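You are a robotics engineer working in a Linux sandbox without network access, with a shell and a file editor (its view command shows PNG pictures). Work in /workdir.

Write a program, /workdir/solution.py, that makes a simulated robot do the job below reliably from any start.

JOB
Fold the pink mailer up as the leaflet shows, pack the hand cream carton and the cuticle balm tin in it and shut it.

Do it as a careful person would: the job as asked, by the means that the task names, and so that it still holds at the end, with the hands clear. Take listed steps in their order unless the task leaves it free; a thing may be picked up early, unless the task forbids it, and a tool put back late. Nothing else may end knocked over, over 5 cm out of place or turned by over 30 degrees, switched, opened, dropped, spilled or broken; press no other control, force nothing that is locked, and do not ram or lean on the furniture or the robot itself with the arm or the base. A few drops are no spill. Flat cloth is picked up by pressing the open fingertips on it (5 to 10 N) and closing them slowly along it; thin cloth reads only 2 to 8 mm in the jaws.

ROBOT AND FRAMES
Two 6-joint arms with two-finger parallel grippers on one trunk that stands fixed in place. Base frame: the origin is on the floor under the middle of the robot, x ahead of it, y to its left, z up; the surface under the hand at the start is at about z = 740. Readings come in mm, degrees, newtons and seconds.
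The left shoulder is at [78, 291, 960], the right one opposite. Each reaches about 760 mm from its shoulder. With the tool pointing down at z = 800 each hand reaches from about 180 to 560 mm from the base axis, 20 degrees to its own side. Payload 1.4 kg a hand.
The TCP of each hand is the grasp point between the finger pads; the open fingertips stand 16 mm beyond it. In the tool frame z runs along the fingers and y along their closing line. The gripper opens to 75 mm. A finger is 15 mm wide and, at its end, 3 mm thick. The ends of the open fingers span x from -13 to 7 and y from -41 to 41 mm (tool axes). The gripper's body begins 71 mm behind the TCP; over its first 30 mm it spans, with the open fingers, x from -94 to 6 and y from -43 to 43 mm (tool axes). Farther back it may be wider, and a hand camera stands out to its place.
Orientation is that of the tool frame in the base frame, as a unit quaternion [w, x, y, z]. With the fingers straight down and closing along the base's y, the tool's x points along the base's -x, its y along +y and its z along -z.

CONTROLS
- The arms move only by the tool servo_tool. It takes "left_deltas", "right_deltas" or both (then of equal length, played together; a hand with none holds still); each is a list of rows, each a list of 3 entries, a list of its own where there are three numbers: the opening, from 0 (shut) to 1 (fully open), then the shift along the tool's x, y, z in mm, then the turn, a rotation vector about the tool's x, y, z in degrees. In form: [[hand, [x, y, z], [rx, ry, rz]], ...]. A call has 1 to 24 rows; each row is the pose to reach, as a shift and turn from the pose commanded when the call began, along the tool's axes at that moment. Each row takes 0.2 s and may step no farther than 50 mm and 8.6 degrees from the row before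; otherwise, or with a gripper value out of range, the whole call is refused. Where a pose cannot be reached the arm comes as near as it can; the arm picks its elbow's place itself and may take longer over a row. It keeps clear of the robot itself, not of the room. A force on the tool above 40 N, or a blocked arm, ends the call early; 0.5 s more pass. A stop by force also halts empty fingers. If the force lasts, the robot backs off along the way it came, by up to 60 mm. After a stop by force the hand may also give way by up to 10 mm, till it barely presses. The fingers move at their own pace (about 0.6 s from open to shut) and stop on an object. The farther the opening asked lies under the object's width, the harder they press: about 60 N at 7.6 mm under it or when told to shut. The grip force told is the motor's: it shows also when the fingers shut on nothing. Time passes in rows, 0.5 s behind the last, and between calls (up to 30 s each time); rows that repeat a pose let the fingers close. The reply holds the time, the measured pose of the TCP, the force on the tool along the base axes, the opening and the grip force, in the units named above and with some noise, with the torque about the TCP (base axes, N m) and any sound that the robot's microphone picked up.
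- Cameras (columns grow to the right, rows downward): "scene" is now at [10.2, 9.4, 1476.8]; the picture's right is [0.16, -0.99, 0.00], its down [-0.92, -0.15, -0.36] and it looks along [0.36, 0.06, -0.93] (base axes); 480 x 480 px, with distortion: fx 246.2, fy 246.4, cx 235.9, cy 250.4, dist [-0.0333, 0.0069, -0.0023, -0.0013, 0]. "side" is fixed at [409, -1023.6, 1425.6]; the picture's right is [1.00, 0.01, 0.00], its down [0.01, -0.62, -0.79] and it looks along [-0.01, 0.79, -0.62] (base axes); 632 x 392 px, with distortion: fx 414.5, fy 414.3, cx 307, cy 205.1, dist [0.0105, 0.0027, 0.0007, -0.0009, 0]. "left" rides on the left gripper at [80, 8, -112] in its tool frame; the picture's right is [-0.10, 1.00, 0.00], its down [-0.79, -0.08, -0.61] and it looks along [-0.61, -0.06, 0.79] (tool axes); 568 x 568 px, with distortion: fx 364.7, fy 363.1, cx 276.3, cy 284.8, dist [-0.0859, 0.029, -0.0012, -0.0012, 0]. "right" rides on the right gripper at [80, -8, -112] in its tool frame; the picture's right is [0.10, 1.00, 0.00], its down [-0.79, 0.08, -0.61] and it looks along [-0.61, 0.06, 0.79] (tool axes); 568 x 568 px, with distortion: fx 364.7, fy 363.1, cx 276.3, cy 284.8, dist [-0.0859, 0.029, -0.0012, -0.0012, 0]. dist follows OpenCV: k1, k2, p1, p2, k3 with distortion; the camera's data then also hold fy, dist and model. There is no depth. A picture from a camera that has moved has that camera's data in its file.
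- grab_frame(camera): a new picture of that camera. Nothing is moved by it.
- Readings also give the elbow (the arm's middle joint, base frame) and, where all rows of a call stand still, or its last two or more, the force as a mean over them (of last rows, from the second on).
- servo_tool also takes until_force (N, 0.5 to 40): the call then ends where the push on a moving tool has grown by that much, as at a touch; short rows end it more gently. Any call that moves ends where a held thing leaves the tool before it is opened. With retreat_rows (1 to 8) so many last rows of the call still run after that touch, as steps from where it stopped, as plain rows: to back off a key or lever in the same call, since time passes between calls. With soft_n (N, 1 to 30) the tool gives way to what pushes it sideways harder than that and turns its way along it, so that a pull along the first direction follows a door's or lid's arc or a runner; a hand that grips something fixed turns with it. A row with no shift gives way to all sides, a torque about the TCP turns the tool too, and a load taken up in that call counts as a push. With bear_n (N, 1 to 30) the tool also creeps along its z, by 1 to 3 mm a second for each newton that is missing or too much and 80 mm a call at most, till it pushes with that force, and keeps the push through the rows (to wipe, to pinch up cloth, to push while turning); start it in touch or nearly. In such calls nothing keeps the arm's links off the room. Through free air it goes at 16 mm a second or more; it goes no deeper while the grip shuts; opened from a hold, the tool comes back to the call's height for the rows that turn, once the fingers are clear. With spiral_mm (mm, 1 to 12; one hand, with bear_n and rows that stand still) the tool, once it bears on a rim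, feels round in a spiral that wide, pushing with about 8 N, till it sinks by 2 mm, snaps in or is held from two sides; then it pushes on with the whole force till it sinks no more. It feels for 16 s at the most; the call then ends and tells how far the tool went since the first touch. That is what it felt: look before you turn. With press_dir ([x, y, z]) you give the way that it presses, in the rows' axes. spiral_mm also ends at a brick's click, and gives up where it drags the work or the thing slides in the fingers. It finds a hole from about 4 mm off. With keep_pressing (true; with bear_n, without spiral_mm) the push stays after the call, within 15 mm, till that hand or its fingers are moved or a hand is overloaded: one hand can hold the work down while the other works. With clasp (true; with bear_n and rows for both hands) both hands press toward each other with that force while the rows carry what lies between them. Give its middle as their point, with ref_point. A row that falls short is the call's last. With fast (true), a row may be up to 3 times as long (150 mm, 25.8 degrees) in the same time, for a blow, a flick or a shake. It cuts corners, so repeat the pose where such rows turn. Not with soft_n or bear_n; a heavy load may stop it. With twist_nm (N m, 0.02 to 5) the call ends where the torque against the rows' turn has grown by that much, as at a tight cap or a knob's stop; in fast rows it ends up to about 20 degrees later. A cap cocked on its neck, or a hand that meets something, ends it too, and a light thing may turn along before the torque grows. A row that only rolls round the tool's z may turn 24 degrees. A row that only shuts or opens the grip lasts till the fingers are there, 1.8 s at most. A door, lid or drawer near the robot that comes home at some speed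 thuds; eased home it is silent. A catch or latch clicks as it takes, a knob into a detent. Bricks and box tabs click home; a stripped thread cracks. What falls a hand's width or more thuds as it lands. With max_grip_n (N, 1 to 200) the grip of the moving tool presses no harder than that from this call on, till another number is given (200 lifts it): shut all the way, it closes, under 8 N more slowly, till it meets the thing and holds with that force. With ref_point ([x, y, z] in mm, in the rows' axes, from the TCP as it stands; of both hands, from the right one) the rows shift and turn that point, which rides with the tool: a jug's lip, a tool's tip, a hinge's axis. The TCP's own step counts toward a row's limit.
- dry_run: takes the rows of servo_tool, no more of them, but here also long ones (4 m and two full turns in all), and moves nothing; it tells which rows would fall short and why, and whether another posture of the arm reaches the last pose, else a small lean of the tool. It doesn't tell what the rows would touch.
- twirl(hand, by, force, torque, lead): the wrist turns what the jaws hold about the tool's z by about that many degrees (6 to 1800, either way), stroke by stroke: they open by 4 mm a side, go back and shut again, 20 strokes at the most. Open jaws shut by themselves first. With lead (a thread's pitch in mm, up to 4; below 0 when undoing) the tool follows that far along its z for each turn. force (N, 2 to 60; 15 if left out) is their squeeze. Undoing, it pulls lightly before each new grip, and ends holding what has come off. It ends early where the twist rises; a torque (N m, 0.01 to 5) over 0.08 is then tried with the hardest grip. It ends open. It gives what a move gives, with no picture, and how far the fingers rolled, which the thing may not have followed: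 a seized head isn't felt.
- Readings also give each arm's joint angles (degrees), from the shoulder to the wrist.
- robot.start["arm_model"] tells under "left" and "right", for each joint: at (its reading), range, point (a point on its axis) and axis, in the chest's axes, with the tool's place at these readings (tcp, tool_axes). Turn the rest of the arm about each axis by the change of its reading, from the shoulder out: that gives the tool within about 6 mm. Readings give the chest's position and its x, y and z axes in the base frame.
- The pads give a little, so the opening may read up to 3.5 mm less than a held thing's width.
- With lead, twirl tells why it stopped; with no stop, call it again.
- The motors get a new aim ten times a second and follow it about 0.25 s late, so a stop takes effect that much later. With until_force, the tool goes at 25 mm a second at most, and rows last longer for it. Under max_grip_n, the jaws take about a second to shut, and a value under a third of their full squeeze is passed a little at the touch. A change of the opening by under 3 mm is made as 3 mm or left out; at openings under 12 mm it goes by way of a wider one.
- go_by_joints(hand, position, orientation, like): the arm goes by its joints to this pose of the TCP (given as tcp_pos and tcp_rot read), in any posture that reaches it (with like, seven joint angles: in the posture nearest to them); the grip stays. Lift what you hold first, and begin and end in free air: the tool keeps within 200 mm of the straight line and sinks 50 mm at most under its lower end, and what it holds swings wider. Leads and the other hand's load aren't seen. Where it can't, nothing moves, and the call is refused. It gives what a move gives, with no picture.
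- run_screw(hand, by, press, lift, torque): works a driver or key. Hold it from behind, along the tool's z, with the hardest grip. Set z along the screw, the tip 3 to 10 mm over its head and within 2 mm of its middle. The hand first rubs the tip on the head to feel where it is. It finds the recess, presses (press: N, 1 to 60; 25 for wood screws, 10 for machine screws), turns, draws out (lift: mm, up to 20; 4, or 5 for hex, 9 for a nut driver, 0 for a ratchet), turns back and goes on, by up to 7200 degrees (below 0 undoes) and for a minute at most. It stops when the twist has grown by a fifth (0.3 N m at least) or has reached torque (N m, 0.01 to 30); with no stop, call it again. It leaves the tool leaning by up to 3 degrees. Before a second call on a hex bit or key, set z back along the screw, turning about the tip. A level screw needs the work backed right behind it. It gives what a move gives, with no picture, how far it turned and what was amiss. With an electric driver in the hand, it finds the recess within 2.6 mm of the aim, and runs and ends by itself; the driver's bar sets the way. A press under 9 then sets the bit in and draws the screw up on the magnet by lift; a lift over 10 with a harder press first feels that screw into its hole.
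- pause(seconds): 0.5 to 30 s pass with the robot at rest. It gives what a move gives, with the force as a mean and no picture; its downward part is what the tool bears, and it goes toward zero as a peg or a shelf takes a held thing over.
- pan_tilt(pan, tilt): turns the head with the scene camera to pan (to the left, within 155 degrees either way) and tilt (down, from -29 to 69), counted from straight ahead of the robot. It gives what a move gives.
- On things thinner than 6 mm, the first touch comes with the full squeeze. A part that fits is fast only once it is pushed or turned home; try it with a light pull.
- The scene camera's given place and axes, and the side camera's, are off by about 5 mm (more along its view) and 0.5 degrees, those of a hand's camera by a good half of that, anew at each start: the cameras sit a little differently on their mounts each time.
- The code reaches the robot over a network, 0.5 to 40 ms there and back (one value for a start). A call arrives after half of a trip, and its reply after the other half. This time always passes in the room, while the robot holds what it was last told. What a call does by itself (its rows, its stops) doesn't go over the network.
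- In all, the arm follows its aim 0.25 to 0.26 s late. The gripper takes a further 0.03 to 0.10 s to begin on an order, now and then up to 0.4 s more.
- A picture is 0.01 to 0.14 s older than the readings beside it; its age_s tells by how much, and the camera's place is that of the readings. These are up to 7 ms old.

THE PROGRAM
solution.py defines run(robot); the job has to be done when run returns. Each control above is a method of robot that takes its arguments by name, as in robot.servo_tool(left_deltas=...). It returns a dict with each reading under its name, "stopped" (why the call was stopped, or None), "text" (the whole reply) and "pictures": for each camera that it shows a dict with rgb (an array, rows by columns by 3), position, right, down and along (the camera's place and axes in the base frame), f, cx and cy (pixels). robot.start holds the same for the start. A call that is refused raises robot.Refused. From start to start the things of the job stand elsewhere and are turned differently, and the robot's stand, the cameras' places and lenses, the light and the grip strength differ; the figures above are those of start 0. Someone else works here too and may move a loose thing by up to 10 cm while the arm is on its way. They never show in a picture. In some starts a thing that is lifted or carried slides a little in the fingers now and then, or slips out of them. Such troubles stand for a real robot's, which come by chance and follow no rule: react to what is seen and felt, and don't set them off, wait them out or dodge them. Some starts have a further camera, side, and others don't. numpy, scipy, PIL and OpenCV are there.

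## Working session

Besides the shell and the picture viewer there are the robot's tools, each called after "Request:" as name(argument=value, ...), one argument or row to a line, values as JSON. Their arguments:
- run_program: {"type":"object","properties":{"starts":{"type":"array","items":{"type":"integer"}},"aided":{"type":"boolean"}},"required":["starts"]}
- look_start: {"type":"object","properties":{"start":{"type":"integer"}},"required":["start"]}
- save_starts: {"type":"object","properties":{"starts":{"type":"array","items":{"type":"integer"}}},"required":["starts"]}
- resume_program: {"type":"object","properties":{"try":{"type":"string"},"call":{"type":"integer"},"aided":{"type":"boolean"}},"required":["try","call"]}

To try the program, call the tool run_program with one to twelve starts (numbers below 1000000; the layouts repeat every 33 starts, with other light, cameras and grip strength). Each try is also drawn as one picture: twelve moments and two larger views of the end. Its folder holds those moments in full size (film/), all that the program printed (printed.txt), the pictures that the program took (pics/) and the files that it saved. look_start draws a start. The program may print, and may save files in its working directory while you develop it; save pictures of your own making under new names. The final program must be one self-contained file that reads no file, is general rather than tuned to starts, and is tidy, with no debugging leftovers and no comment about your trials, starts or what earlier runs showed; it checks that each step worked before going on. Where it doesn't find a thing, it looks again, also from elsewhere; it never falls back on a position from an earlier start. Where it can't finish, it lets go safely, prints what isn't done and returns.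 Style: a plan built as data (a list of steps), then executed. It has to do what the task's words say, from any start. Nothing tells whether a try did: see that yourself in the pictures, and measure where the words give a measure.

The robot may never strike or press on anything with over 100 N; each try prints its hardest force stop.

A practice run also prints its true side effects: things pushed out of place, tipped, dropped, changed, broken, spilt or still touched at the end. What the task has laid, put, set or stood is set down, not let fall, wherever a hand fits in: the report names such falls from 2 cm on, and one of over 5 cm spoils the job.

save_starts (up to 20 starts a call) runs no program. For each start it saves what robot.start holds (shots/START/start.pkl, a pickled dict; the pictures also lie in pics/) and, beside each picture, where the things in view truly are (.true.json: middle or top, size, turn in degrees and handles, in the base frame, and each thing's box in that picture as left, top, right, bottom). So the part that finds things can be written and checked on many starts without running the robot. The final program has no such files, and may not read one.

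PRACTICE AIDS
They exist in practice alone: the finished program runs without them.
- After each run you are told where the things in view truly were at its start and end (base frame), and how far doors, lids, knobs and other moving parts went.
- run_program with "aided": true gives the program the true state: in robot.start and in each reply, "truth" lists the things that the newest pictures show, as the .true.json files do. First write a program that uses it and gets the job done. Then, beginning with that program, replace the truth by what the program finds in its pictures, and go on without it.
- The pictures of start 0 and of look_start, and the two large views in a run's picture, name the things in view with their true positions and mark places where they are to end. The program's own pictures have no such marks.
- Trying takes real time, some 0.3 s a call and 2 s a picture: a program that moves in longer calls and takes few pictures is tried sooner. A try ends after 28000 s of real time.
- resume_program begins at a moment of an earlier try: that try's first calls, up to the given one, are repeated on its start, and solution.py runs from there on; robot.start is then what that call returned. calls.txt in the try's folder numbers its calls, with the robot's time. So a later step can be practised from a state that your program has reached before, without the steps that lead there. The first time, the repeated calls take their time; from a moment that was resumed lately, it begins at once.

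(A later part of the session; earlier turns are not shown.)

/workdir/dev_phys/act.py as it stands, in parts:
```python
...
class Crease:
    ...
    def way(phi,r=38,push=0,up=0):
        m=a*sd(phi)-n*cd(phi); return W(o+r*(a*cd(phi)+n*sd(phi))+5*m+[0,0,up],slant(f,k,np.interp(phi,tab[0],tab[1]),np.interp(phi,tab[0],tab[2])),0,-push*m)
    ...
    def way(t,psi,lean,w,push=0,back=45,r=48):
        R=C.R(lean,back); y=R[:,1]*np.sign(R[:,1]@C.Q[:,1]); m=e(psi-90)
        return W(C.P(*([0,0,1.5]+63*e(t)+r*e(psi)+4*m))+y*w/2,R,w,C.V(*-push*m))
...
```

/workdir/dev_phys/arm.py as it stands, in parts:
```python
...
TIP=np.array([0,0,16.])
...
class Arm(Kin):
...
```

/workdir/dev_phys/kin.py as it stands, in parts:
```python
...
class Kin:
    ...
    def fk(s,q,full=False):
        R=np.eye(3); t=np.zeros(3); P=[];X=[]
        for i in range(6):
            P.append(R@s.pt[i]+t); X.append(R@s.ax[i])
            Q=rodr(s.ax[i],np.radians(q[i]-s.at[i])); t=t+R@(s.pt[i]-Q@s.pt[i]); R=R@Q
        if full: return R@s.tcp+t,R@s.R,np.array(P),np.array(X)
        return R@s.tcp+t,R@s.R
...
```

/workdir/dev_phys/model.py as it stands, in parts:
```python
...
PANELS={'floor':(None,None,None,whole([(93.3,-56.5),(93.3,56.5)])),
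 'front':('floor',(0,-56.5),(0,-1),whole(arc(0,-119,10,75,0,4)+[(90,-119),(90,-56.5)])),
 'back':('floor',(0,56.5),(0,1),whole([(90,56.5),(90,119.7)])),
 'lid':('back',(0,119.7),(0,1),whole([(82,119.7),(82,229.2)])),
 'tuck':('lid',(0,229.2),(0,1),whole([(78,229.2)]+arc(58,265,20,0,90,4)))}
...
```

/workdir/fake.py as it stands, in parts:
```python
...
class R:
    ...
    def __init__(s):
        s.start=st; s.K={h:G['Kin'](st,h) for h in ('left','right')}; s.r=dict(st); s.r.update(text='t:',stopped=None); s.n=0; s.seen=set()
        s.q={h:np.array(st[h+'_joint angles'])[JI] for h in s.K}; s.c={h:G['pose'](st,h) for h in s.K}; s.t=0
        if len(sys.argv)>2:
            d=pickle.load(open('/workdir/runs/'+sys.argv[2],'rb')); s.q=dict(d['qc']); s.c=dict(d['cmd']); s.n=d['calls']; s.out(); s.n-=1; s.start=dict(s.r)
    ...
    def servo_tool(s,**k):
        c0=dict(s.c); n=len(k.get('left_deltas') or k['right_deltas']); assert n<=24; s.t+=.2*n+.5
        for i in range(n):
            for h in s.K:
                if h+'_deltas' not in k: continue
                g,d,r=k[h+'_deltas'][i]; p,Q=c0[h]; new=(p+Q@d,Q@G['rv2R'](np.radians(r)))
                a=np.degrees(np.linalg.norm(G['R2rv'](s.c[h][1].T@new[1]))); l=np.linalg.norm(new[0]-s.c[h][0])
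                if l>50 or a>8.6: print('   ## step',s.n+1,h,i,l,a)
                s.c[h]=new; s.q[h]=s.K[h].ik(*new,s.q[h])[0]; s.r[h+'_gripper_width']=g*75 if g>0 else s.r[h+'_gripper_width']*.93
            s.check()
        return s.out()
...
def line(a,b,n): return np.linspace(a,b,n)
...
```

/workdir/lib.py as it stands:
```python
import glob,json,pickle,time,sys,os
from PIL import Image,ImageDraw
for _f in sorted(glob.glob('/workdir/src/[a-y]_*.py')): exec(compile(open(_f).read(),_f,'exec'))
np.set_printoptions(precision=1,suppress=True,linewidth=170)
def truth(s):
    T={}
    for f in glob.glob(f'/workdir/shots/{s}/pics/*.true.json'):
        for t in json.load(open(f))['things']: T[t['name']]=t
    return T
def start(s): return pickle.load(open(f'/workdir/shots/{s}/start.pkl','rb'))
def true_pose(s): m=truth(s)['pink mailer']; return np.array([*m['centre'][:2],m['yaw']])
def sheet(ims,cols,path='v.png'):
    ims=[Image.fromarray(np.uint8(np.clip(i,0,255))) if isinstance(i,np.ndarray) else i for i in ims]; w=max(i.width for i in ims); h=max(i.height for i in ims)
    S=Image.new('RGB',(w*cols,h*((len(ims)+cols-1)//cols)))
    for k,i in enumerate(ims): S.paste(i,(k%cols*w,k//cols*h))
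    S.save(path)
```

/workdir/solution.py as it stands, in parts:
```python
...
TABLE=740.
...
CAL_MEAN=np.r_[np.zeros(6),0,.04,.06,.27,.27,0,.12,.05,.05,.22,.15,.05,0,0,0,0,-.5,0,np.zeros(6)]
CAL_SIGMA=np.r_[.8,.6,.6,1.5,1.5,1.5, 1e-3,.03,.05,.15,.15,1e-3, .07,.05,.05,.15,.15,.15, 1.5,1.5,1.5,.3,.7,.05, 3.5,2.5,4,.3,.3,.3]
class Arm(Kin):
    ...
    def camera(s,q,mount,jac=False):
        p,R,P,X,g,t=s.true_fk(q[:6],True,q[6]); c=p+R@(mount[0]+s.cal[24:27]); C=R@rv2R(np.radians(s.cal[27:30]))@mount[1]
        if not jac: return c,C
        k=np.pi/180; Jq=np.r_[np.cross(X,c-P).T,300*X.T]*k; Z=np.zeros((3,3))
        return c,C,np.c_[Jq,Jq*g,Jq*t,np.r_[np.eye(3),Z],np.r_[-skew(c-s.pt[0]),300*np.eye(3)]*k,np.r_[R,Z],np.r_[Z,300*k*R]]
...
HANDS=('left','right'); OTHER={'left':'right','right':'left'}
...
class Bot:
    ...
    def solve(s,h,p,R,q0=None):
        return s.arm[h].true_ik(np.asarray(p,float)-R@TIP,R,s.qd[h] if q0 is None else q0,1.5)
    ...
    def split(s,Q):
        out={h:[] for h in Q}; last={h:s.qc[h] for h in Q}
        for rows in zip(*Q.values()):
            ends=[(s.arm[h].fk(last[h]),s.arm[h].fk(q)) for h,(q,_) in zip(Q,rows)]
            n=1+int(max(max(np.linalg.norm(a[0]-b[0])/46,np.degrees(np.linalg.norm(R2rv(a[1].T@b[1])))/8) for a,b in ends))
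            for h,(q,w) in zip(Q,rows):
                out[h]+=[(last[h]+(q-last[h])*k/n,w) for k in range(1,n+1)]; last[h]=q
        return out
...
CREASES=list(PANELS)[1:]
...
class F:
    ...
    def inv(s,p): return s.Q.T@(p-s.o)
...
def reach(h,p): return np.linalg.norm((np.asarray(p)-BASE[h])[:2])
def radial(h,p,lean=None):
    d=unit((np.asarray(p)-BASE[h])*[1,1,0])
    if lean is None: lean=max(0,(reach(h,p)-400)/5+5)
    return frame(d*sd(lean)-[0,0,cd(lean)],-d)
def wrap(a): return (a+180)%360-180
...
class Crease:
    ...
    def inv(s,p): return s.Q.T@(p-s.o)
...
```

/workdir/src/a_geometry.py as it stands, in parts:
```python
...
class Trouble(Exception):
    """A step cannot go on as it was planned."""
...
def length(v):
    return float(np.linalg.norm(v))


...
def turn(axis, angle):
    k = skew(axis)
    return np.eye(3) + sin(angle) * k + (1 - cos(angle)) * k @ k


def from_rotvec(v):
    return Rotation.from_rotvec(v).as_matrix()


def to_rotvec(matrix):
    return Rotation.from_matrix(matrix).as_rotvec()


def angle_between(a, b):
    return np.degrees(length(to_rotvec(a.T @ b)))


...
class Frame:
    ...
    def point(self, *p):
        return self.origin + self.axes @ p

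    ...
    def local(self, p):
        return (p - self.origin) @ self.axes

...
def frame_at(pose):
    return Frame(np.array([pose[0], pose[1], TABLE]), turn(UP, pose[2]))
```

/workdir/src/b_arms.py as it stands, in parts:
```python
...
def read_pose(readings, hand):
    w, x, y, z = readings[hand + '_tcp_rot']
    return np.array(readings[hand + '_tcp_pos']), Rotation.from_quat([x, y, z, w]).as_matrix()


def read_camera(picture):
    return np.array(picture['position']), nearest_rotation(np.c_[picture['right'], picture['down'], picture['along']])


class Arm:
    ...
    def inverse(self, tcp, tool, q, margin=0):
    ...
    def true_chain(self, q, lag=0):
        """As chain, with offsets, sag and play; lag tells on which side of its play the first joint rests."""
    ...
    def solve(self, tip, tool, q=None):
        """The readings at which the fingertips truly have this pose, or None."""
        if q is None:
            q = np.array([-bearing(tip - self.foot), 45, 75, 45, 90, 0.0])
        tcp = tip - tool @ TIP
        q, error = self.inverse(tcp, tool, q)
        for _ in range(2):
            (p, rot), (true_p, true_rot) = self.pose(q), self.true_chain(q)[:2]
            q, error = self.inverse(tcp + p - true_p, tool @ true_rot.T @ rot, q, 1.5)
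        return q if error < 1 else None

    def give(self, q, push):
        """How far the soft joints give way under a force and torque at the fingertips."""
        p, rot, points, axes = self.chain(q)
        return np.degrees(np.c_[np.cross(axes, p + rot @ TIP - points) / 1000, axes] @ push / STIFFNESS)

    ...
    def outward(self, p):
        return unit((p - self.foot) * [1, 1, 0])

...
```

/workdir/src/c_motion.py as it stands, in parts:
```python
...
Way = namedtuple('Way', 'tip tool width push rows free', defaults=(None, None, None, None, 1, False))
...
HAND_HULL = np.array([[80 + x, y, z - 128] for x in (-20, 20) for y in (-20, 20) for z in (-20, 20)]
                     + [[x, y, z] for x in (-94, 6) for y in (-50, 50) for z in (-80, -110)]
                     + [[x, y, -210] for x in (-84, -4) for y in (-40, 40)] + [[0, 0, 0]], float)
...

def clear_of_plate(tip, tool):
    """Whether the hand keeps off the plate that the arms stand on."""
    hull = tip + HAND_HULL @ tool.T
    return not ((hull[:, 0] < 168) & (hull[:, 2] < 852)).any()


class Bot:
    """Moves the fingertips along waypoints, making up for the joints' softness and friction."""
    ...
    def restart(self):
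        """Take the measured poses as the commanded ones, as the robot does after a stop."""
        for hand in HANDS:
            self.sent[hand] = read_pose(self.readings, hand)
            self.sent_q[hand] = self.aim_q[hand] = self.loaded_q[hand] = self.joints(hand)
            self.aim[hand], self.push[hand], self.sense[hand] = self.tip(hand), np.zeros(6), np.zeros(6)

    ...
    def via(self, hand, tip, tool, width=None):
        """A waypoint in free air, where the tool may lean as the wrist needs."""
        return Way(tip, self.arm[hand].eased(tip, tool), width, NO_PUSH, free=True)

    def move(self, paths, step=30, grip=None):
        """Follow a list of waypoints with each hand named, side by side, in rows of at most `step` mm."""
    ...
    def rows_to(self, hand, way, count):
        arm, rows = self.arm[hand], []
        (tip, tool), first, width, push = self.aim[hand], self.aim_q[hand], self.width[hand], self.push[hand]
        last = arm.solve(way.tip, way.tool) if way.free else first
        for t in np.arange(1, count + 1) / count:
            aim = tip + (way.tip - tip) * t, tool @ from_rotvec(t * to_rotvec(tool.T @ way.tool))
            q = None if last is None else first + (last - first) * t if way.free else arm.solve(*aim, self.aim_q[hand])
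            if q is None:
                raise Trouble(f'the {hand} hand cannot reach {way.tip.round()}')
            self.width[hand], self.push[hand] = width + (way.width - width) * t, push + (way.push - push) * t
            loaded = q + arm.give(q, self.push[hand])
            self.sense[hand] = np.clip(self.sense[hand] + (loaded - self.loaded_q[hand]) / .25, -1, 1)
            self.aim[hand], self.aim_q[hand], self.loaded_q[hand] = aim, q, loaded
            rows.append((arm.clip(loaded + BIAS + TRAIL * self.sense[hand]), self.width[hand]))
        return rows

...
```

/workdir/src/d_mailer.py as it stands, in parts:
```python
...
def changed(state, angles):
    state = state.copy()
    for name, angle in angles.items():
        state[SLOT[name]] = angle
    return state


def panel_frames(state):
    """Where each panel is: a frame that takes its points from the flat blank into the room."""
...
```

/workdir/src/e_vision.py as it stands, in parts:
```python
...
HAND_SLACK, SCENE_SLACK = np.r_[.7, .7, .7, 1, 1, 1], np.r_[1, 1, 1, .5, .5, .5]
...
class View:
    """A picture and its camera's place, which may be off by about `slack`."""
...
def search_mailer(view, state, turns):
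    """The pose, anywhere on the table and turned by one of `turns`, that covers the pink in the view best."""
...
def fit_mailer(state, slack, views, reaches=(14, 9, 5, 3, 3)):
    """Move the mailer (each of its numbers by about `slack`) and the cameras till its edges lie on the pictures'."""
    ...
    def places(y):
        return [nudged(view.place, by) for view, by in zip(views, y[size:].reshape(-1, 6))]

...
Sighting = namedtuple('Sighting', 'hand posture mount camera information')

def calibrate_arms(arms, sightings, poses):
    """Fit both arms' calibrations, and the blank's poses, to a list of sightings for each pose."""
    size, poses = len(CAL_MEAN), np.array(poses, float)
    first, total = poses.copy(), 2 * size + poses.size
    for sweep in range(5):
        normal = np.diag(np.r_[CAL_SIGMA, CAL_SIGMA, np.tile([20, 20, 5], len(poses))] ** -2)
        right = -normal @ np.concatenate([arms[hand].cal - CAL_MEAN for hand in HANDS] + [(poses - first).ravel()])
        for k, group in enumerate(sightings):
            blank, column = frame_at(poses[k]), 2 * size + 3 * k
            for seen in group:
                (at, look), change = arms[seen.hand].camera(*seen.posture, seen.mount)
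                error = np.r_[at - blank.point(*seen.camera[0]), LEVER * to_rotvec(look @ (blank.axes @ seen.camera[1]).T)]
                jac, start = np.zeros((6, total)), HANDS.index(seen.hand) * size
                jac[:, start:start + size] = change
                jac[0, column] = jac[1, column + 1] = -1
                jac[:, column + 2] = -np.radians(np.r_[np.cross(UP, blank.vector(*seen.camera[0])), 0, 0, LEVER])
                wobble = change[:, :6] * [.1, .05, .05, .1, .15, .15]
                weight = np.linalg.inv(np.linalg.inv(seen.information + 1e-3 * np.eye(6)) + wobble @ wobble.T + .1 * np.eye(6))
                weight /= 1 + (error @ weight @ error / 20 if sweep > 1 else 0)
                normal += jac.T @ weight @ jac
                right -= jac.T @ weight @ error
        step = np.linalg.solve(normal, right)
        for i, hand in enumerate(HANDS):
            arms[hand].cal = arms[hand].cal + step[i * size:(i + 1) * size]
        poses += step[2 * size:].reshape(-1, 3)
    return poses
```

```bash
cd /workdir; for r in 036 037 038 039 040 045 048 050 051 055 056 057; do echo "== $r"; awk '/^def run\(robot\)/{f=1} f' runs/${r}_start32/solution.py; done; echo; awk '/^def shut_lid/{f=1} /^def run|^def vee/{f=0} f' runs/053_start32/solution.py; echo ==055;  awk '/^def shut_lid/{f=1} /^def run|^def vee/{f=0} f' runs/055_start32/solution.py | tail -n 14
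```

```text
== 036
def run(robot):
    B,ex=load(robot,'023_start32/state_a.pkl'); bp=ex['bp']; f=F(bp)
    C=Crease(f,(35,-56.5),(0,-1))
    B.move(left=[W(C.P(0,30,60),C.R(2),75)],right=[W(f.P(0,100,60),C.R(-30,12),0)])
    bp=locate(B,'left',bp); f=F(bp); C=Crease(f,(35,-56.5),(0,-1))
    B.move(right=[W(f.P(0,180,60))])
    edge_lift(B,'left',C,62.5); angles(B,'side')
    B.move(left=[W(C.P(0,70,90),C.R(30,5),0)]); bp=locate(B,'right',bp,{'front':15}); f=F(bp)
    fold_front(B,f); T=Crease(f,(20,229.2),(0,1))
    B.move(right=unhold(B,'right')+[W(T.P(0,30,60),T.R(2),75)])
    bp=locate(B,'right',bp,{'front':140}); f=F(bp); T=Crease(f,(20,229.2),(0,1))
    edge_lift(B,'right',T,56); angles(B,'side')
    B.move(right=[W(T.P(0,70,90),T.R(30,5),0)])
    save(B,'a',bp=bp)
    fold_back(B,f)
    B.move(left=[via(B,'left',f.P(0,-120,130),C.R(15,10),75)]); angles(B,'side','scene','left','right')
    save(B,'b',bp=bp)
== 037
def run(robot):
    B,ex=load(robot,'036_start32/state_b.pkl'); x=np.r_[350.9,41.8,182.3,83,80,0,19,np.zeros(12)]; goal=np.array([395,0,270.])
    x=tell(B,carry(B,x,goal)); x=tell(B,carry(B,x,goal))
    x=snap(B,x,'A'); save(B,'a',x=x)
    for h,k,d in (('left',-1,5),('right',1,11)):
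        C=Crease(F(x),(k*163.1,-8),(k,0)); B.move(**{h:[W(C.P(0,30,110),C.R(2),75),W(C.P(0,30,40))]})
        edge_lift(B,h,C,60,d,45); x=tell(B,x)
        B.move(**{h:[W(C.P(0,30,120),C.R(2,5))]}); x=snap(B,x,h)
    save(B,'b',x=x)
== 038
def run(robot):
    B,ex=load(robot,'037_start32/state_a.pkl'); B.x=x=ex['x']
    for h,k,d in (('left',-1,5),('right',1,11)):
        C=Crease(F(x),(k*163.1,-20),(k,0)); B.move(**{h:[W(C.P(0,30,110),C.R(2,18),75),W(C.P(0,30,40))]})
        edge_lift(B,h,C,60,d,42,18); x=tell(B,x)
        B.move(**{h:[W(C.P(0,30,120),C.R(2,18))]}); x=snap(B,x,h)
    save(B,'b',x=x)
== 039
def run(robot):
    B,ex=load(robot,'038_start32/state_b.pkl'); B.x=ex['x']; f=F(B.x)
    B.move(right=[via(B,'right',f.P(200,-60,130),slant(f,1,30,30),0)],kw=dict(max_grip_n=200))
    B.move(left=hold_floor(B,'left',f))
    fold_ear(B,'right','front'); fold_ear(B,'right','back'); save(B,'a',x=B.x)
    B.move(left=unhold(B,'left',110)); snap(B,B.x,'ears')
== 040
def run(robot):
    B,ex=load(robot,'039_start32/state_a.pkl'); B.x=ex['x']; f=F(B.x)
    B.move(right=[W(f.P(190,0,120))]); nudge_walls(B,'right'); fold_side(B,'right'); snap(B,B.x,'side'); save(B,'b',x=B.x)
== 045
def run(robot):
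    B,ex=load(robot,'044_start32/state_a.pkl'); B.x=ex['x']; B.x[:3]=424.9,-22.2,274.3; put(B.x,right_top=90,right_inner=90,front=88,back=88); f=F(B.x)
    B.move(right=[W(w=50,n=2),W(f.P(90,-20,110))],kw=dict(max_grip_n=200)); B.x=tell(B,B.x)
    B.move(right=[look_way(B,'right',f.P(130,0,0))])
    lift_side(B,'left'); f=F(B.x)
    B.move(right=hold_floor(B,'right',f,u=28),kw=dict(max_grip_n=200))
    fold_ear(B,'left','front'); fold_ear(B,'left','back'); save(B,'a',x=B.x)
    B.move(left=[W(f.P(-190,0,120))]); fold_side(B,'left')
    B.move(right=unhold(B,'right',50)+[W(f.P(50,-70,110))]); B.x=snap(B,B.x,'tray')
    save(B,'b',x=B.x)
== 048
def run(robot):
    B,ex=load(robot,'045_start32/state_a.pkl'); B.x=ex['x']; f=F(B.x)
    B.move(left=[W(f.P(-190,0,120))]); fold_side(B,'left')
    B.move(right=unhold(B,'right',50)+[W(f.P(50,-70,110))]); B.x=snap(B,B.x,'tray')
    save(B,'b',x=B.x)
== 050
def run(robot):
    B,ex=load(robot,'048_start32/state_b.pkl'); B.x=ex['x']; f=F(B.x)
    B.move(**{h:[W(f.P(UK[h]*220,-100,150),radial(h,f.P(UK[h]*220,-100,150),10))] for h in HANDS})
    B.jump('right',*B.goal['right'])
    z=pick(B,'left',(510.9,252.8),2,36); pack(B,'left',-33,z,36)
    z=pick(B,'right',(546.9,-320.2),0,49); pack(B,'right',25,z,49); B.x=tell(B,B.x); f=F(B.x); save(B,'a',x=B.x)
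    for h,u,z in (('right',-33,23),('left',25,21)):
        o=OTHER[h]; f=F(B.x); B.move(**{o:hold_item(B,o,f,u,z)},kw=dict(max_grip_n=200)); fold_wing(B,h)
        B.move(**{o:unhold(B,o,110)+[W(f.P(UK[o]*160,-100,130))],h:[W(),W(f.P(UK[h]*200,-60,140))]})
    B.x=tell(B,B.x); save(B,'b',x=B.x)
== 051
def run(robot):
    B,ex=load(robot,'050_start32/state_a.pkl'); B.x=ex['x']; f=F(B.x)
    for h,u,z in (('right',-33,23),('left',25,21)):
        o=OTHER[h]; f=F(B.x); B.move(**{o:hold_item(B,o,f,u,z)},kw=dict(max_grip_n=200)); fold_wing(B,h)
        B.move(**{o:unhold(B,o,110)+[W(f.P(UK[o]*160,-100,130))],h:[W(),W(f.P(UK[h]*200,-60,140))]})
    B.x=tell(B,B.x); save(B,'b',x=B.x)
== 055
def run(robot):
    B,ex=load(robot,'053_start32/state_a.pkl'); B.x=ex['x']; f=F(B.x); p,R=B.goal['left']
    B.move(left=[W(p+f.Q@[0,-5,25],f=[0,0,0]),W(p+f.Q@[0,-30,50]),W(p+f.Q@[-30,-30,100],w=0)],kw=dict(max_grip_n=200)); put(B.x,lid=0,tuck=70); B.x=tell(B,B.x)
    break_lid(B,'left')
    if 'FAKE' in globals(): put(B.x,lid=38)
    save(B,'a',x=B.x)
    insert(B,'left'); save(B,'c',x=B.x); B.grab('left'); B.grab('scene')
== 056
def run(robot):
    B,ex=load(robot,'055_start32/state_a.pkl'); B.x=ex['x']; f=F(B.x)
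    insert(B,'left'); B.move(right=unhold(B,'right',90)); B.call('pause',seconds=10); B.x=tell(B,B.x); save(B,'c',x=B.x); B.grab('left'); B.grab('scene')
== 057
def run(robot):
    B,ex=load(robot,'056_start32/state_b.pkl'); B.x=ex['x']; f=F(B.x)
    insert(B,'left',1); B.move(right=unhold(B,'right',90)); B.call('pause',seconds=10); B.x=tell(B,B.x); save(B,'c',x=B.x); B.grab('left'); B.grab('scene')

def shut_lid(B,h):
    k=UK[h]; x=B.x.copy(); f=F(x); t0=ang(x,'tuck'); l0=ang(x,'lid'); r=36
    def tool(b,s): return f.R([-k*sd(s),cd(s)*sd(b),-cd(s)*cd(b)],[k,0,0])
    def grip(t,r,w,n=1): return W(on_tuck(x,l0,t,k*10,r)[0],tool(l0+t,np.interp(l0+t,[16,60],[40,25])),w,None,n)
    a=grip(t0+10,100,60)
    B.move(**{h:[via(B,h,a['p']+f.Q@[k*90,-80,-10],a['R'],60),a,grip(t0+5,70,60),grip(t0,r-4,60),grip(t0,r-4,0,5)]},kw=dict(max_grip_n=25)); show(B,F(x),hands=[h])
    B.move(**{h:[grip(t,r-4,0) for t in np.linspace(t0,80,5)[1:]]+[W(n=10)]},step=20); put(B.x,tuck=80); tell(B,B.x); show(B,F(x),hands=[h])
    def way(l,t,b,ml=0,mt=0,off=2,w=36,s=15):
        P=lambda a,b:on_tuck(x,a,b,k*10,r,off)[0]; p=P(l,t); J=np.array([P(l+1,t)-p,P(l,t+1)-p])*180/np.pi
        R=tool(b,s); y=R[:,1]*np.sign(R[:,1]@f.Q@[0,cd(b),sd(b)])
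        return W(p-y*(w/2+1.5),R,w,np.linalg.lstsq(J,[ml,mt],rcond=1e-3)[0])
    B.move(**{h:[way(l0,84,78,100,150,w=12,s=25),way(l0,90,72,100,180,w=24,s=22)]},step=10); tell(B,B.x); show(B,f,hands=[h])
    for l,t,b,ml,mt in ((2,100,60,100,200),(5,113,50,120,240),(30,115,45,150,240),(45,115,40,150,240),(58,115,38,150,240),(70,113,38,150,240)):
        B.move(**{h:[way(l,t,b,ml,mt)]},step=15); put(B.x,lid=l,tuck=t); tell(B,B.x); show(B,f,hands=[h])
        if l==5: B.call('pause',seconds=5); save(B,'a',x=B.x)
    save(B,'b',x=B.x)
    B.move(**{h:[way(72,104,38,100,100),way(70,98,38,off=6),W(f.P(k*10,-100,100))]},step=15); B.x=tell(B,B.x)
==055
    return W(p,easy(B,h,p,f.R(d,[k,0,0])),0,np.linalg.lstsq(J,[ml,mt],rcond=1e-3)[0])
def break_lid(B,h):
    x=B.x.copy(); f=F(x); l0,t0=ang(x,'lid'),ang(x,'tuck'); k=UK[h]; way=lambda *a,**kw:tuck_way(B,h,x,*a,**kw)
    B.move(**{h:[way(l0,t0,16,off=35),way(l0,t0,16,off=10)]}); B.settle(h)
    for l,t,ml,mt in ((l0,t0+10,100,80),(15,t0+10,450,110),(30,t0+8,400,110),(50,t0+5,250,80),(62,t0,250,60)):
        B.move(**{h:[way(l,t,16,ml,mt)]},step=15); tell(B,B.x); show(B,f,hands=[h])
    B.call('pause',seconds=3); B.move(**{h:[way(40,t0,16),way(30,t0,16,off=30)]}); B.x=tell(B,B.x)
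def insert(B,h):
    x=B.x.copy(); f=F(x); l0,t0=ang(x,'lid'),ang(x,'tuck'); k=UK[h]; way=lambda *a,**kw:tuck_way(B,h,x,*a,**kw)
    B.move(**{h:[way(l0,t0,30,off=45),way(l0,t0,38,off=12)]}); B.settle(h)
    for l,t,ml,mt in ((l0,t0+12,0,100),(l0+2,100,50,180),(max(l0+4,45),112,100,220),(58,114,120,220),(71,112,150,220)):
        B.move(**{h:[way(l,t,38,ml,mt)]},step=15); tell(B,B.x); show(B,f,hands=[h])
    save(B,'b',x=B.x)
    B.move(**{h:[way(72,102,36,100,100),way(70,96,20,off=10),W(f.P(-k*25,-75,130))]},step=15); B.x=tell(B,B.x)
```

View /workdir/start0/pics/000_scene.png

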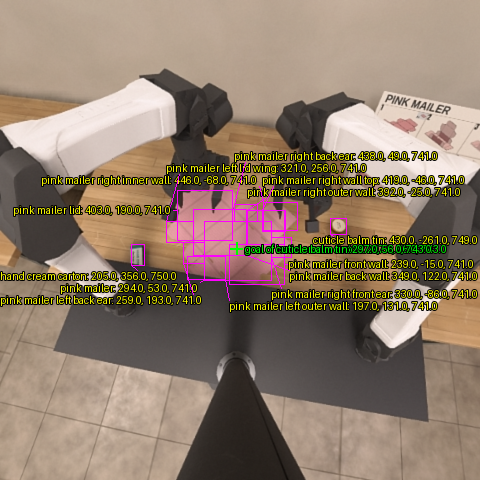

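```bash
cd /workdir; cat > /tmp/t.py <<'E'
exec(open('/workdir/lib.py').read())
for s in range(33):
    T=truth(s); p=true_pose(s); f=frame_at(p)
    def g(n):
        if n not in T: return 'none'
        c=T[n].get('centre',T[n].get('top')); return f"{c[0]:4.0f},{c[1]:4.0f} ({f.local(np.array(c))[0]:4.0f},{f.local(np.array(c))[1]:4.0f}) {T[n].get('yaw',0):4.0f}"
    print(f"{s:2d} {p[0]:3.0f},{p[1]:4.0f},{p[2]%360:3.0f} | C {g('hand cream carton')} | T {g('cuticle balm tin')[:-5]} | L {g('leaflet')}", 'side' if 'side' in start(s)['pictures'] else '')
print(truth(0)['leaflet']); print(start(0).keys()); print({k:v for k,v in start(0)['pictures']['scene'].items() if k!='rgb'})
E
python3 /tmp/t.py
```

```text
 0 294,  53,321 | C  205, 356 (-260, 179) -161 | T  430,-261 ( 303,-158) | L none side
 1 389,  54,267 | C  630, 233 (-191, 231)    1 | T  442,-331 ( 382,  73) | L none side
 2 328,  94,253 | C  351, 494 (-389, -95)   76 | T  417,-168 ( 225, 162) | L none side
 3 443, 228,180 | C  482, 438 ( -39,-210)  -85 | T  474,-143 ( -31, 371) | L none side
 4 282,  25,242 | C  222, 319 (-231,-191)   94 | T  411,-252 ( 184, 244) | L none side
 5 439,-165,359 | C  407, 254 ( -39, 418) -150 | T  431,-373 (  -4,-208) | L none side
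 6 371, -17,236 | C  377, 272 (-243,-157) -167 | T  476,-301 ( 177, 246) | L none side
 7 459, -76, 25 | C  701, 196 ( 334, 144)  177 | T  585,-236 (  47,-198) | L none side
 8 415,  50,159 | C  396, 359 ( 128,-282)  -53 | T  518,-306 (-224, 295) | L none side
 9 329, -16,306 | C  246, 288 (-295, 112)   57 | T  258,-303 ( 190,-226) | L none side
10 362, -14, 19 | C  249, 351 (  12, 382) -109 | T  505,-157 (  89,-182) | L none side
11 422, -22,306 | C  599, 313 (-167, 340)  -53 | T  276,-348 ( 178,-310) | L none side
12 530, 100,125 | C  457, 370 ( 263, -95)  -80 | T  433,-268 (-246, 291) | L none side
13 467,-183,325 | C  367,  36 (-208, 122)   55 | T  499,-423 ( 164,-178) | L none side
14 354, -42,161 | C  287, 286 ( 170,-288)  -32 | T  523,-282 (-238, 172) | L none side
15 300,  59,306 | C  305, 309 (-199, 151)   70 | T  337,-224 ( 251,-136) | L none side
16 440, 135,160 | C  459, 330 (  49,-190) -135 | T  527,-355 (-249, 431) | L none side
17 462, -70,116 | C  389, 368 ( 426,-126)  140 | T  323,-374 (-212, 258) | L none side
18 431,  67,279 | C  528, 359 (-273, 141) -150 | T  314,-233 ( 278,-162) | L none side
19 480, -29, 94 | C  275, 187 ( 230, 189)  -55 | T  420,-490 (-456,  92) | L none side
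20 461, -29,359 | C  511, 347 (  43, 377)  -16 | T  450,-220 (  -8,-191) | L none side
21 382, -12,147 | C  284, 219 ( 208,-140)  -78 | T  446,-342 (-233, 242) | L none side
22 444, -22,345 | C  497, 393 ( -56, 415) -177 | T  461,-268 (  80,-233) | L none side
23 457, 111,272 | C  569, 376 (-261, 121)   78 | T  531,-274 ( 387,  61) | L none side
24 428, 148,277 | C  557, 392 (-226, 158)  179 | T  505,-129 ( 284,  43) | L  746,-239 ( 423, 268) -107 side
25 443,  91,244 | C  478, 398 (-291,-103)  -25 | T  442,-282 ( 336, 163) | L none side
26 451, 128,252 | C  432, 459 (-309,-120)   73 | T  405,-201 ( 327,  58) | L none side
27 511, -17, 42 | C  706, 242 ( 318,  62) -108 | T  648,-320 (-101,-317) | L none side
28 454,  17,300 | C  680, 358 (-182, 366)  -60 | T  566,-309 ( 338, -66) | L none side
29 429,  98,281 | C  581, 365 (-233, 200)   95 | T  341,-161 ( 237,-136) | L none side
30 485, -23,136 | C  438, 234 ( 212,-152)  102 | T  370,-339 (-137, 307) | L none side
31 402,-100,273 | C  422, 283 (-381,  40)  -98 | T  566,-281 ( 189, 154) | L none side
32 424, -33,279 | C  510, 248 (-264, 129) -178 | T  546,-325 ( 307,  75) | L none sideTraceback (most recent call last):
  File "/tmp/t.py", line 8, in <module>
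    print(truth(0)['leaflet']); print(start(0).keys()); print({k:v for k,v in start(0)['pictures']['scene'].items() if k!='rgb'})
          ~~~~~~~~^^^^^^^^^^^
KeyError: 'leaflet'
```

```bash
cd /workdir; df -h . | tail -1; du -sh runs; ls runs/057_start32 runs/057_start32/pics; tail -n 5 runs/057_start32/calls.txt | cut -c1-200; cat runs/057_start32/pics/*left.json | head -c 700; cat > /tmp/t.py <<'E'
exec(open('/workdir/lib.py').read())
print(np.array([[*frame_at(true_pose(s)).point(0,78,0)[:2]] for s in range(33)]).T.round())
s=start(0); print({k:v for k,v in s['pictures']['left'].items() if k!='rgb'}, s['left_tcp_rot'], s['left_tcp_pos']); print(Arm(s,'left').range.T,Arm(s,'left').foot)
E
python3 /tmp/t.py
```

```text
/dev/vda        252G  2.2G   79G   3% /
633M	runs
runs/057_start32:
calls.txt
film
film.png
pics
printed.txt
solution.py
state_c.pkl

runs/057_start32/pics:
429_side.json
429_side.png
432_side.json
432_side.png
434_side.json
434_side.png
437_side.json
437_side.png
441_side.json
441_side.png
442_left.json
442_left.png
443_scene.json
443_scene.png
370 599.5 s servo_tool
371 610.0 s pause
372 610.1 s grab_frame
373 610.1 s grab_frame
374 610.1 s grab_frame
{"position": [348.0, 72.6, 945.9], "right": [0.9533, -0.0063, 0.3019], "down": [-0.2736, -0.4417, 0.8544], "along": [0.128, -0.8971, -0.4228], "f": 364.7, "cx": 276.3, "cy": 284.8, "fy": 363.1, "dist": [-0.0859, 0.029, -0.0012, -0.0012, 0], "model": "radial", "age_s": 0.044}[[ 343.  467.  403.  443.  351.  440.  436.  426.  387.  392.  337.  485.  466.  512.  329.  363.  413.  392.  508.  402.  462.  340.  464.  535.  505.  513.  525.
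   459.  522.  506.  431.  480.  501.]
 [ 114.   50.   71.  150.  -12.  -87.  -61.   -5.  -23.   30.   60.   24.   55. -119. -116.  105.   62. -104.   79.  -34.   49.  -77.   53.  114.  158.   57.  104.
    41.   56.  113.  -79.  -96.  -21.]]
{'position': array([ 214.5,  165.1, 1091.2]), 'right': array([ 0.1,  1. , -0. ]), 'down': array([ 0.8, -0.1,  0.6]), 'along': array([ 0.6, -0.1, -0.8]), 'f': 364.7, 'cx': 276.3, 'cy': 284.8, 'fy': 363.1, 'dist': array([-0.1,  0. , -0. , -0. ,  0. ]), 'model': 'radial', 'age_s': 0.101} [-0.002, 0.0, 1.0, -0.002] [295.0, 155.8, 979.9]
[[-148.  -88.    2.  -88.    2. -118.]
 [ 173.  118.  175.   88.  178.  118.]] [ 60.  299.9   0. ]
```

```bash
cd /workdir; cat > src/g_eyes.py <<'E'
# ======================================================================================================== looking

PARKED = {hand: np.array([290, -SIDE[hand] * 520, 975.0]) for hand in HANDS}
MIDDLE = (0, 78, 0)                                 # of the flat blank


def calibration_poses(arm, blank, count):
    """Postures as unlike each other as can be, from which the hand's camera sees the flat blank well."""
    random, found = np.random.default_rng(0), []
    for roll, side, lean, far, *target in random.uniform([-105, -50, -15, 210, -70, 10], [105, 50, 45, 300, 70, 130],
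                                                         (40 * count, 6)):
        target = blank.point(*target, 0)
        out = arm.outward(target)
        tool = turn(out, side) @ arm.radial(target, lean) @ turn(UP, roll)
        sight = tool @ [-.61, 0, .79]
        tip = target - far * sight - tool @ [80, 0, -128]
        if sight[2] < -.55 and (tip + HAND_HULL @ tool.T)[:, 2].min() > TABLE + 70 and clear_of_plate(tip, tool, 25):
            q = arm.solve(tip, tool)
            if q is not None and q[3] < 84 and abs(q[5]) < 112:
                found.append((q, tip, tool))
    joints, chosen = np.array([q for q, _, _ in found]) * [3, 2, 2, 1, 1, .5], [0]
    while len(chosen) < min(count, len(found)):
        chosen.append(int(np.linalg.norm(joints[:, None] - joints[chosen], axis=2).min(1).argmax()))
    return [found[k][1:] for k in sorted(chosen, key=lambda k: found[k][0][5])]


class Eyes:
    """Takes the pictures, and keeps what they have shown: the mailer's state and the things on the table."""

    def __init__(self, bot):
        self.bot, self.state, self.scene_place = bot, None, None

    @property
    def box(self):
        return frame_at(self.state)

    def angle(self, name):
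        return self.state[SLOT[name]]

    def expect(self, angles):
        self.state = changed(self.state, angles)

    def picture(self, camera):
        return self.bot.call('grab_frame', camera=camera)['pictures'][camera]

    def mount(self, hand, picture):
        (tcp, tool), (at, look) = read_pose(self.bot.readings, hand), read_camera(picture)
        return (at - tcp) @ tool, tool.T @ look

    def view(self, camera):
        picture = self.picture(camera)
        if camera == 'scene':
            return View(picture, self.scene_place or read_camera(picture), SCENE_SLACK)
        place = self.bot.arm[camera].camera(*self.bot.posture(camera), self.mount(camera, picture))[0]
        return View(picture, place, HAND_SLACK)

    def park(self, hands=HANDS):
        """Take the hands out to the sides, where they hide nothing from the scene camera."""
        self.bot.move({hand: [self.bot.via(hand, PARKED[hand], self.bot.arm[hand].radial(PARKED[hand], 10), 75)]
                       for hand in hands}, step=45)

    def find_blank(self):
        view = self.view('scene')
        flat, _ = search_mailer(view, np.r_[420, 0, 0, np.zeros(len(CREASES))], range(0, 360, 6))
        fit = fit_mailer(flat, np.r_[10, 10, 4, np.zeros(len(CREASES))], [view])
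        if fit.share < .6:
            raise Trouble('the flat blank is not in sight')
        return fit.state, view

    def sight_blank(self, hand, state, reach):
        """Where the hand's camera is, as the flat blank tells it."""
        picture, blank = self.picture(hand), frame_at(state)
        posture, mount = self.bot.posture(hand), self.mount(hand, picture)
        view = View(picture, self.bot.arm[hand].camera(*posture, mount)[0], np.full(6, reach / 3))
        fit = fit_mailer(state, np.zeros(len(state)), [view], np.geomspace(reach, 3, 6))
        at, look = fit.places[0]
        if fit.share > .6 and fit.matched > 40:
            return Sighting(hand, posture, mount, (blank.local(at), blank.axes.T @ look), fit.information)

    def calibrate(self):
        """Learn where the hands and the cameras truly are, from many views of the flat blank."""
        self.scene_place = None
        self.bot.call('pan_tilt', pan=0, tilt=66)
        self.park()
        first, _ = self.find_blank()
        state, sightings = first.copy(), []
        for hand in HANDS:
            self.bot.arm[hand].cal = CAL_MEAN.copy()
            for k, (tip, tool) in enumerate(calibration_poses(self.bot.arm[hand], frame_at(first), 14)):
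                self.bot.move({hand: [Way(tip, tool, free=True)]}, step=45)
                seen = self.sight_blank(hand, state, 40 if k < 4 else 20)
                if seen:
                    sightings.append(seen)
                    state[:3] = calibrate_arms(self.bot.arm, sightings, first[:3])
            self.park([hand])
        last, view = self.find_blank()
        if length(last[:2] - first[:2]) > 2.5 or abs(wrap(last[2] - first[2])) > 1:
            raise Trouble('the blank has been moved')
        if min(sum(seen.hand == hand for seen in sightings) for hand in HANDS) < 8:
            raise Trouble('too few views show the blank')
        view.slack = np.r_[6, 6, 8, 3, 3, 3]
        self.state, self.scene_place = state, fit_mailer(state, np.zeros(len(state)), [view]).places[0]
        self.bot.restart()


E
python3 - <<'E'
import re
p='/workdir/src/e_vision.py'; s=open(p).read()
i=s.index('def calibrate_arms')
s=s[:i]+'''def calibrate_arms(arms, sightings, first):
    """Fit both arms' calibrations to sightings of the blank, which lies near the pose `first`; gives its pose."""
    size, pose = len(CAL_MEAN), first.copy()
    for sweep in range(5):
        normal, blank = np.diag(np.r_[CAL_SIGMA, CAL_SIGMA, 20, 20, 5] ** -2), frame_at(pose)
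        right = -normal @ np.concatenate([arms[hand].cal - CAL_MEAN for hand in HANDS] + [pose - first])
        for seen in sightings:
            (at, look), change = arms[seen.hand].camera(*seen.posture, seen.mount)
            seen_at, seen_look = blank.point(*seen.camera[0]), blank.axes @ seen.camera[1]
            error = np.r_[at - seen_at, LEVER * to_rotvec(look @ seen_look.T)]
            jac, start = np.zeros((6, len(right))), HANDS.index(seen.hand) * size
            jac[:, start:start + size] = change
            jac[:2, -3:-1] = -np.eye(2)
            jac[:, -1] = -np.radians(np.r_[np.cross(UP, seen_at - blank.origin), 0, 0, LEVER])
            wobble = change[:, :6] * [.1, .05, .05, .1, .15, .15]
            spread = np.linalg.inv(seen.information + 1e-3 * np.eye(6)) + wobble @ wobble.T + .1 * np.eye(6)
            weight = np.linalg.inv(spread)
            weight /= 1 + (error @ weight @ error / 20 if sweep > 1 else 0)
            normal += jac.T @ weight @ jac
            right -= jac.T @ weight @ error
        step = np.linalg.solve(normal, right)
        for i, hand in enumerate(HANDS):
            arms[hand].cal = arms[hand].cal + step[i * size:(i + 1) * size]
        pose += step[-3:]
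    return pose


'''
open(p,'w').write(s)
p='/workdir/src/c_motion.py'; s=open(p).read()
s=s.replace("def clear_of_plate(tip, tool):","def clear_of_plate(tip, tool, margin=0):").replace("(hull[:, 0] < 168) & (hull[:, 2] < 852)","(hull[:, 0] < 168 + margin) & (hull[:, 2] < 852 + margin)")
open(p,'w').write(s)
E
cat > src/z_dev.py <<'E'
# ---- dev hooks
import pickle,os,time,traceback,sys
np.set_printoptions(precision=1,suppress=True,linewidth=200)
FAKE=globals().get('FAKE',False)
class D: calls=0; T={}; fresh={}; bot=None; pics=[]; n=0; off=np.zeros(3); out=None
def log(*a):
    if FAKE: print(D.calls,*a); return
    D.out=D.out or open('log.txt','w'); print(D.calls,*a,file=D.out,flush=True)
_call=Bot.call
def call(self,control,**kw):
    r=_call(self,control,**kw); D.calls+=1
    for t in r.get('truth',[]) if control=='grab_frame' else []: D.T[t['name']]=t; D.fresh[t['name']]=D.calls
    odd=[l for l in r['text'].split('\n') if l and not l.startswith(('t:','left_','right_','chest','head','left joints','right joints','stops so','picture','left camera','right camera'))]
    if control!='grab_frame' and (odd or r['stopped']): log('  !!',[o[:170] for o in odd])
    return r
Bot.call=call
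def packed(p):
    p=dict(p); p['rgb']=cv2.imencode('.png',p['rgb'])[1]; return p
_vinit=View.__init__
def vinit(self,picture,place,slack): _vinit(self,picture,place,slack); self.picture=picture
View.__init__=vinit
def keep(tag,views,**extra):
    if FAKE: return
    pickle.dump(dict(views=[(packed(v.picture),v.place,v.slack) for v in views],T=dict(D.T),fresh=dict(D.fresh),calls=D.calls,off=D.off,**extra),open(f'k{D.calls:04d}_{tag}.pkl','wb'))
def true_pose_now(): m=D.T['pink mailer']; return np.array([*m['centre'][:2],m['yaw']])
E
cat > e1.py <<'E'
_sb=Eyes.sight_blank; S=[]
def sb(self,hand,state,reach):
    s=_sb(self,hand,state,reach)
    if s:
        at,look=self.bot.arm[hand].camera(*s.posture,s.mount)[0]; b=frame_at(state); S.append(s)
        log(hand,s.posture[0].round(),'pred err',at-b.point(*s.camera[0]),np.degrees(to_rotvec(look@(b.axes@s.camera[1]).T)))
    else: log(hand,'MISSED')
    return s
Eyes.sight_blank=sb
def run(robot):
    bot=Bot(robot); eyes=Eyes(bot); eyes.calibrate(); v=eyes.view('scene'); d=eyes.state[:3]-true_pose_now(); d[2]=wrap(d[2]); D.off=d
    log('offset',d,'scene shift',eyes.scene_place[0]-read_camera(v.picture)[0]); print('offset',d,len(S),bot.readings['t'])
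    keep('scene',[v],state=eyes.state,S=[tuple(s) for s in S],cal={h:bot.arm[h].cal for h in HANDS})
    for hand,name in zip(HANDS,('hand cream carton','cuticle balm tin')):
        t=D.T[name]; p=np.array([*t['centre'][:2],TABLE]); arm=bot.arm[hand]
        for back,up in ((90,120),(15,45)):
            tip=p-arm.outward(p)*min(back,max(0,arm.reach(p)-240))+UP*up
            bot.move({hand:[bot.via(hand,tip,arm.radial(tip,5 if back>50 else 25))]},step=45); keep(hand,[eyes.view(hand)],name=name)
        eyes.park([hand])
E
cat > mk.sh <<'E'
#!/bin/bash
# mk.sh [experiment.py]  -> solution.py (no argument: the final program)
cd /workdir; if [ -z "$1" ]; then cat src/[a-y]_*.py > solution.py; else cat src/[a-z]_*.py "$@" > solution.py; fi; python3 -c "import ast;ast.parse(open('solution.py').read())"
E
cat > /tmp/t.py <<'E'
exec(open('/workdir/lib.py').read())
for s in (0,3,13,23):
    st=start(s)
    for h in HANDS:
        t=time.time(); a=Arm(st,h); P=calibration_poses(a,frame_at(true_pose(s)),14); Q=np.array([a.solve(*p) for p in P]); print(s,h,len(P),round(time.time()-t,1),Q.min(0),Q.max(0),np.ptp([p[0] for p in P],axis=0))
E
python3 /tmp/t.py; ./mk.sh e1.py
```

```text
0 left 14 0.5 [-16.9 -18.   68.8 -19.   42.7 -99.2] [ 62.8  52.1 167.9  82.8 120.2 101.5] [215.5 233.7  70.4]
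0 right 14 1.9 [ 34.4   9.1  27.4 -21.7  37.8 -94.8] [ 70.5  68.5 145.1  78.8 134.6 105.6] [249.6 261.5  66.3]
3 left 14 0.9 [ -17.3  -11.    36.3  -13.    42.9 -105.5] [ 47.2  67.4 164.4  82.8 134.2 108.7] [233.9 277.   62.1]
3 right 14 3.0 [ 32.8  26.7  29.5 -14.3  49.1 -87.8] [ 64.7  70.2 124.8  76.  138.3 107. ] [192.5 195.3  61. ]
13 left 14 3.0 [ 21.8  28.5  28.   -2.3  42.7 -92.4] [ 64.5  71.6 115.8  77.  140.7  86.4] [151.2 201.6  67.2]
13 right 14 1.4 [  -1.4    5.6   41.2  -19.2   51.5 -104.6] [ 54.2  64.8 149.2  81.3 138.8 105.2] [190.3 279.6  45.6]
23 left 14 1.8 [ -5.2  11.3  35.2 -17.7  41.  -97.8] [ 43.2  68.9 142.3  80.8 123.1  98. ] [201.4 297.3  47.9]
23 right 14 3.4 [  25.3   28.6   13.8   -6.4   57.1 -109.1] [ 62.   77.6 116.2  72.5 134.3 107.7] [214.7 258.   61. ]
```

```bash
cd /workdir; cp fake.py dev/fake_old.py; cat > fk.py <<'E'
# kinematic stand-in robot + clearance report.  exec after lib.py
def parts(A,q,w):
    p,Q,P,X=A.true_chain(q)[:4]; t=p+Q@[0,0,16]; L={}; fin=[];bar=[]; line=np.linspace
    for s in (1,-1):
        for z in (25,35,45,55,62): fin+=list(line([6,s*(w/2+3+.36*z),-z],[-10-.73*z,s*(w/2+3+.25*z),-z],5))
        bar+=list(line([6,s*(w/2+25),-67],[-94,s*(w/2+25),-67],10))+list(line([-94,s*(w/2+25),-67],[-94,s*w/2,-67],3))
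    rail=[v for z in (-87,-105) for y in (-43,43) for v in line([6,y,z],[-94,y,z],10)]+[v for z in (-87,-105) for x in (6,-94) for v in line([x,-43,z],[x,43,z],9)]
    for n,pts,r in (('finger',fin,0),('bar',bar,2),('rail',rail,0),('cyl',[[-44,0,-z] for z in (130,160,190)],32),('cam',[[80,0,-128]],20),('stalk',line([0,0,-128],[60,0,-128],5),6)): L[n]=(t+np.array(pts,float)@Q.T,r)
    L['housing']=(P[4]-np.outer([10,35],X[4]),32); L['forearm']=(line(P[3],P[2],8),38); return L
class Fake:
    class Refused(Exception): pass
    def __init__(s,k):
        s.start=st=start(k); s.K={h:Arm(st,h) for h in HANDS}; s.r=dict(st); s.r.update(text='t:',stopped=None); s.t=0; s.n=0; s.found={}; s.state=lambda:None; s.tag=''
        s.q={h:np.array(st[h+'_joint angles'])[JOINTS] for h in HANDS}; s.c={h:read_pose(st,h) for h in HANDS}; s.w={h:75 for h in HANDS}; s.low=999
    def out(s):
        s.n+=1
        for h in HANDS:
            p,Q=s.c[h]; j=np.zeros(7); j[JOINTS]=s.q[h]; s.r.update({h+'_tcp_pos':list(p),h+'_tcp_rot':list(np.roll(Rotation.from_matrix(Q).as_quat(),1)),h+'_joint angles':list(j),h+'_gripper_width':s.w[h],'t':s.t})
        return dict(s.r)
    def note(s,*k,d=0): k=(s.tag,)+k; s.found[k]=min(s.found.get(k,999),d)
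    def check(s,moved):
        d=length(np.subtract(*[p+Q@[-44,0,-144] for p,Q in s.c.values()]))
        if d<152: s.note('##','wrists',d=d)
        P={h:parts(s.K[h],s.q[h],s.w[h]) for h in HANDS}
        for a,(p,r) in P['left'].items():
            for b,(p2,r2) in P['right'].items():
                d=np.linalg.norm(p[:,None]-p2,axis=2).min()-r-r2
                if d<10: s.note('##',a+'/'+b,d=d)
        x=s.state()
        for h in moved:
            p,Q=s.c[h]; s.low=min(s.low,(p+Q@TIP)[2]-TABLE)
            if not clear_of_plate(p+Q@TIP,Q): s.note('##',h[0]+' plate')
            for part,(pts,r) in P[h].items():
                if pts[:,2].min()-r<742: s.note(h[0],part+'/table',d=pts[:,2].min()-r-740)
                for name,f in (panel_frames(x).items() if x is not None else []):
                    l=f.local(pts); poly=np.float32(PANELS[name].outline)
                    for a in l[np.abs(l[:,2]-1.5)<r+8]:
                        d=np.hypot(max(0,-cv2.pointPolygonTest(poly,(float(a[0]),float(a[1])),True)),a[2]-1.5)-r-1.5
                        if d<(0 if part=='finger' else 4): s.note(h[0],part+'/'+''.join(w[0] for w in name.split()).upper() if ' ' in name else part+'/'+name,d=d)
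    def servo_tool(s,**k):
        c0=dict(s.c); hs=[h for h in HANDS if h+'_deltas' in k]; n=len(k[hs[0]+'_deltas']); assert n<=24; s.t+=.2*n+.5
        for i in range(n):
            for h in hs:
                g,d,r=k[h+'_deltas'][i]; p,Q=c0[h]; new=(p+Q@d,Q@from_rotvec(np.radians(r)))
                if length(new[0]-s.c[h][0])>50 or angle_between(s.c[h][1],new[1])>8.6: s.note('##','step')
                s.c[h]=new; s.q[h]=s.K[h].inverse(*new,s.q[h])[0]; s.w[h]=g*75
            s.check(hs)
        return s.out()
    def pause(s,seconds): s.t+=seconds; return s.out()
    def __getattr__(s,n): return lambda **k:s.out()
    def report(s,only=''):
        for c in dict.fromkeys(k[:2] for k in s.found):
            if only in c[1]: print('  ~~',*c,*[f'{k[2]} {d:.0f}' for k,d in s.found.items() if k[:2]==c])
        s.found={}
E
cat > /tmp/t.py <<'E'
exec(open('/workdir/lib.py').read()); exec(open('/workdir/fk.py').read())
for s in (0,3,13,23):
    r=Fake(s); bot=Bot(r); e=Eyes(bot); e.park()
    for h in HANDS:
        for tip,tool in calibration_poses(bot.arm[h],frame_at(true_pose(s)),14): bot.move({h:[Way(tip,tool,free=True)]},step=45)
        e.park([h])
    r.report(); print(s,r.t,r.low,r.n)
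E
python3 /tmp/t.py
```

```text
0 86.2 65.82839310518773 34
3 85.59999999999998 36.31200205208199 34
13 83.00000000000001 49.11867230464941 34
23 75.60000000000001 57.5669274817991 34
```

```bash
cd /workdir; python3 - <<'E'
p='/workdir/src/c_motion.py'; s=open(p).read()
s=s.replace("""            q = None if last is None else first + (last - first) * t if way.free else arm.solve(*aim, self.aim_q[hand])
""","""            q = arm.between(first, last, t) if way.free and last is not None else arm.solve(*aim, self.aim_q[hand])
""").replace("            if q is None:\n                raise Trouble(f'the {hand}","            if q is None or last is None:\n                raise Trouble(f'the {hand}")
open(p,'w').write(s)
p='/workdir/src/b_arms.py'; s=open(p).read()
s=s.replace('''    def give(self''','''    def between(self, first, last, t):
        """A posture on the way from one to another, raised where the joints alone would let the hand dip."""
        q = first + (last - first) * t
        p, tool = self.pose(q)
        dip = (1 - t) * self.pose(first)[0][2] + t * self.pose(last)[0][2] - p[2]
        return self.inverse(p + dip * UP, tool, q, 1.5)[0] if dip > 1 else q

    def give(self''')
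open(p,'w').write(s)
E
python3 /tmp/t.py; ./mk.sh e1.py
```

```text
0 86.2 69.02990962635943 34
3 85.39999999999998 67.2867631353447 34
13 82.60000000000002 67.66917388714057 34
23 75.60000000000001 69.94644950041311 34
```

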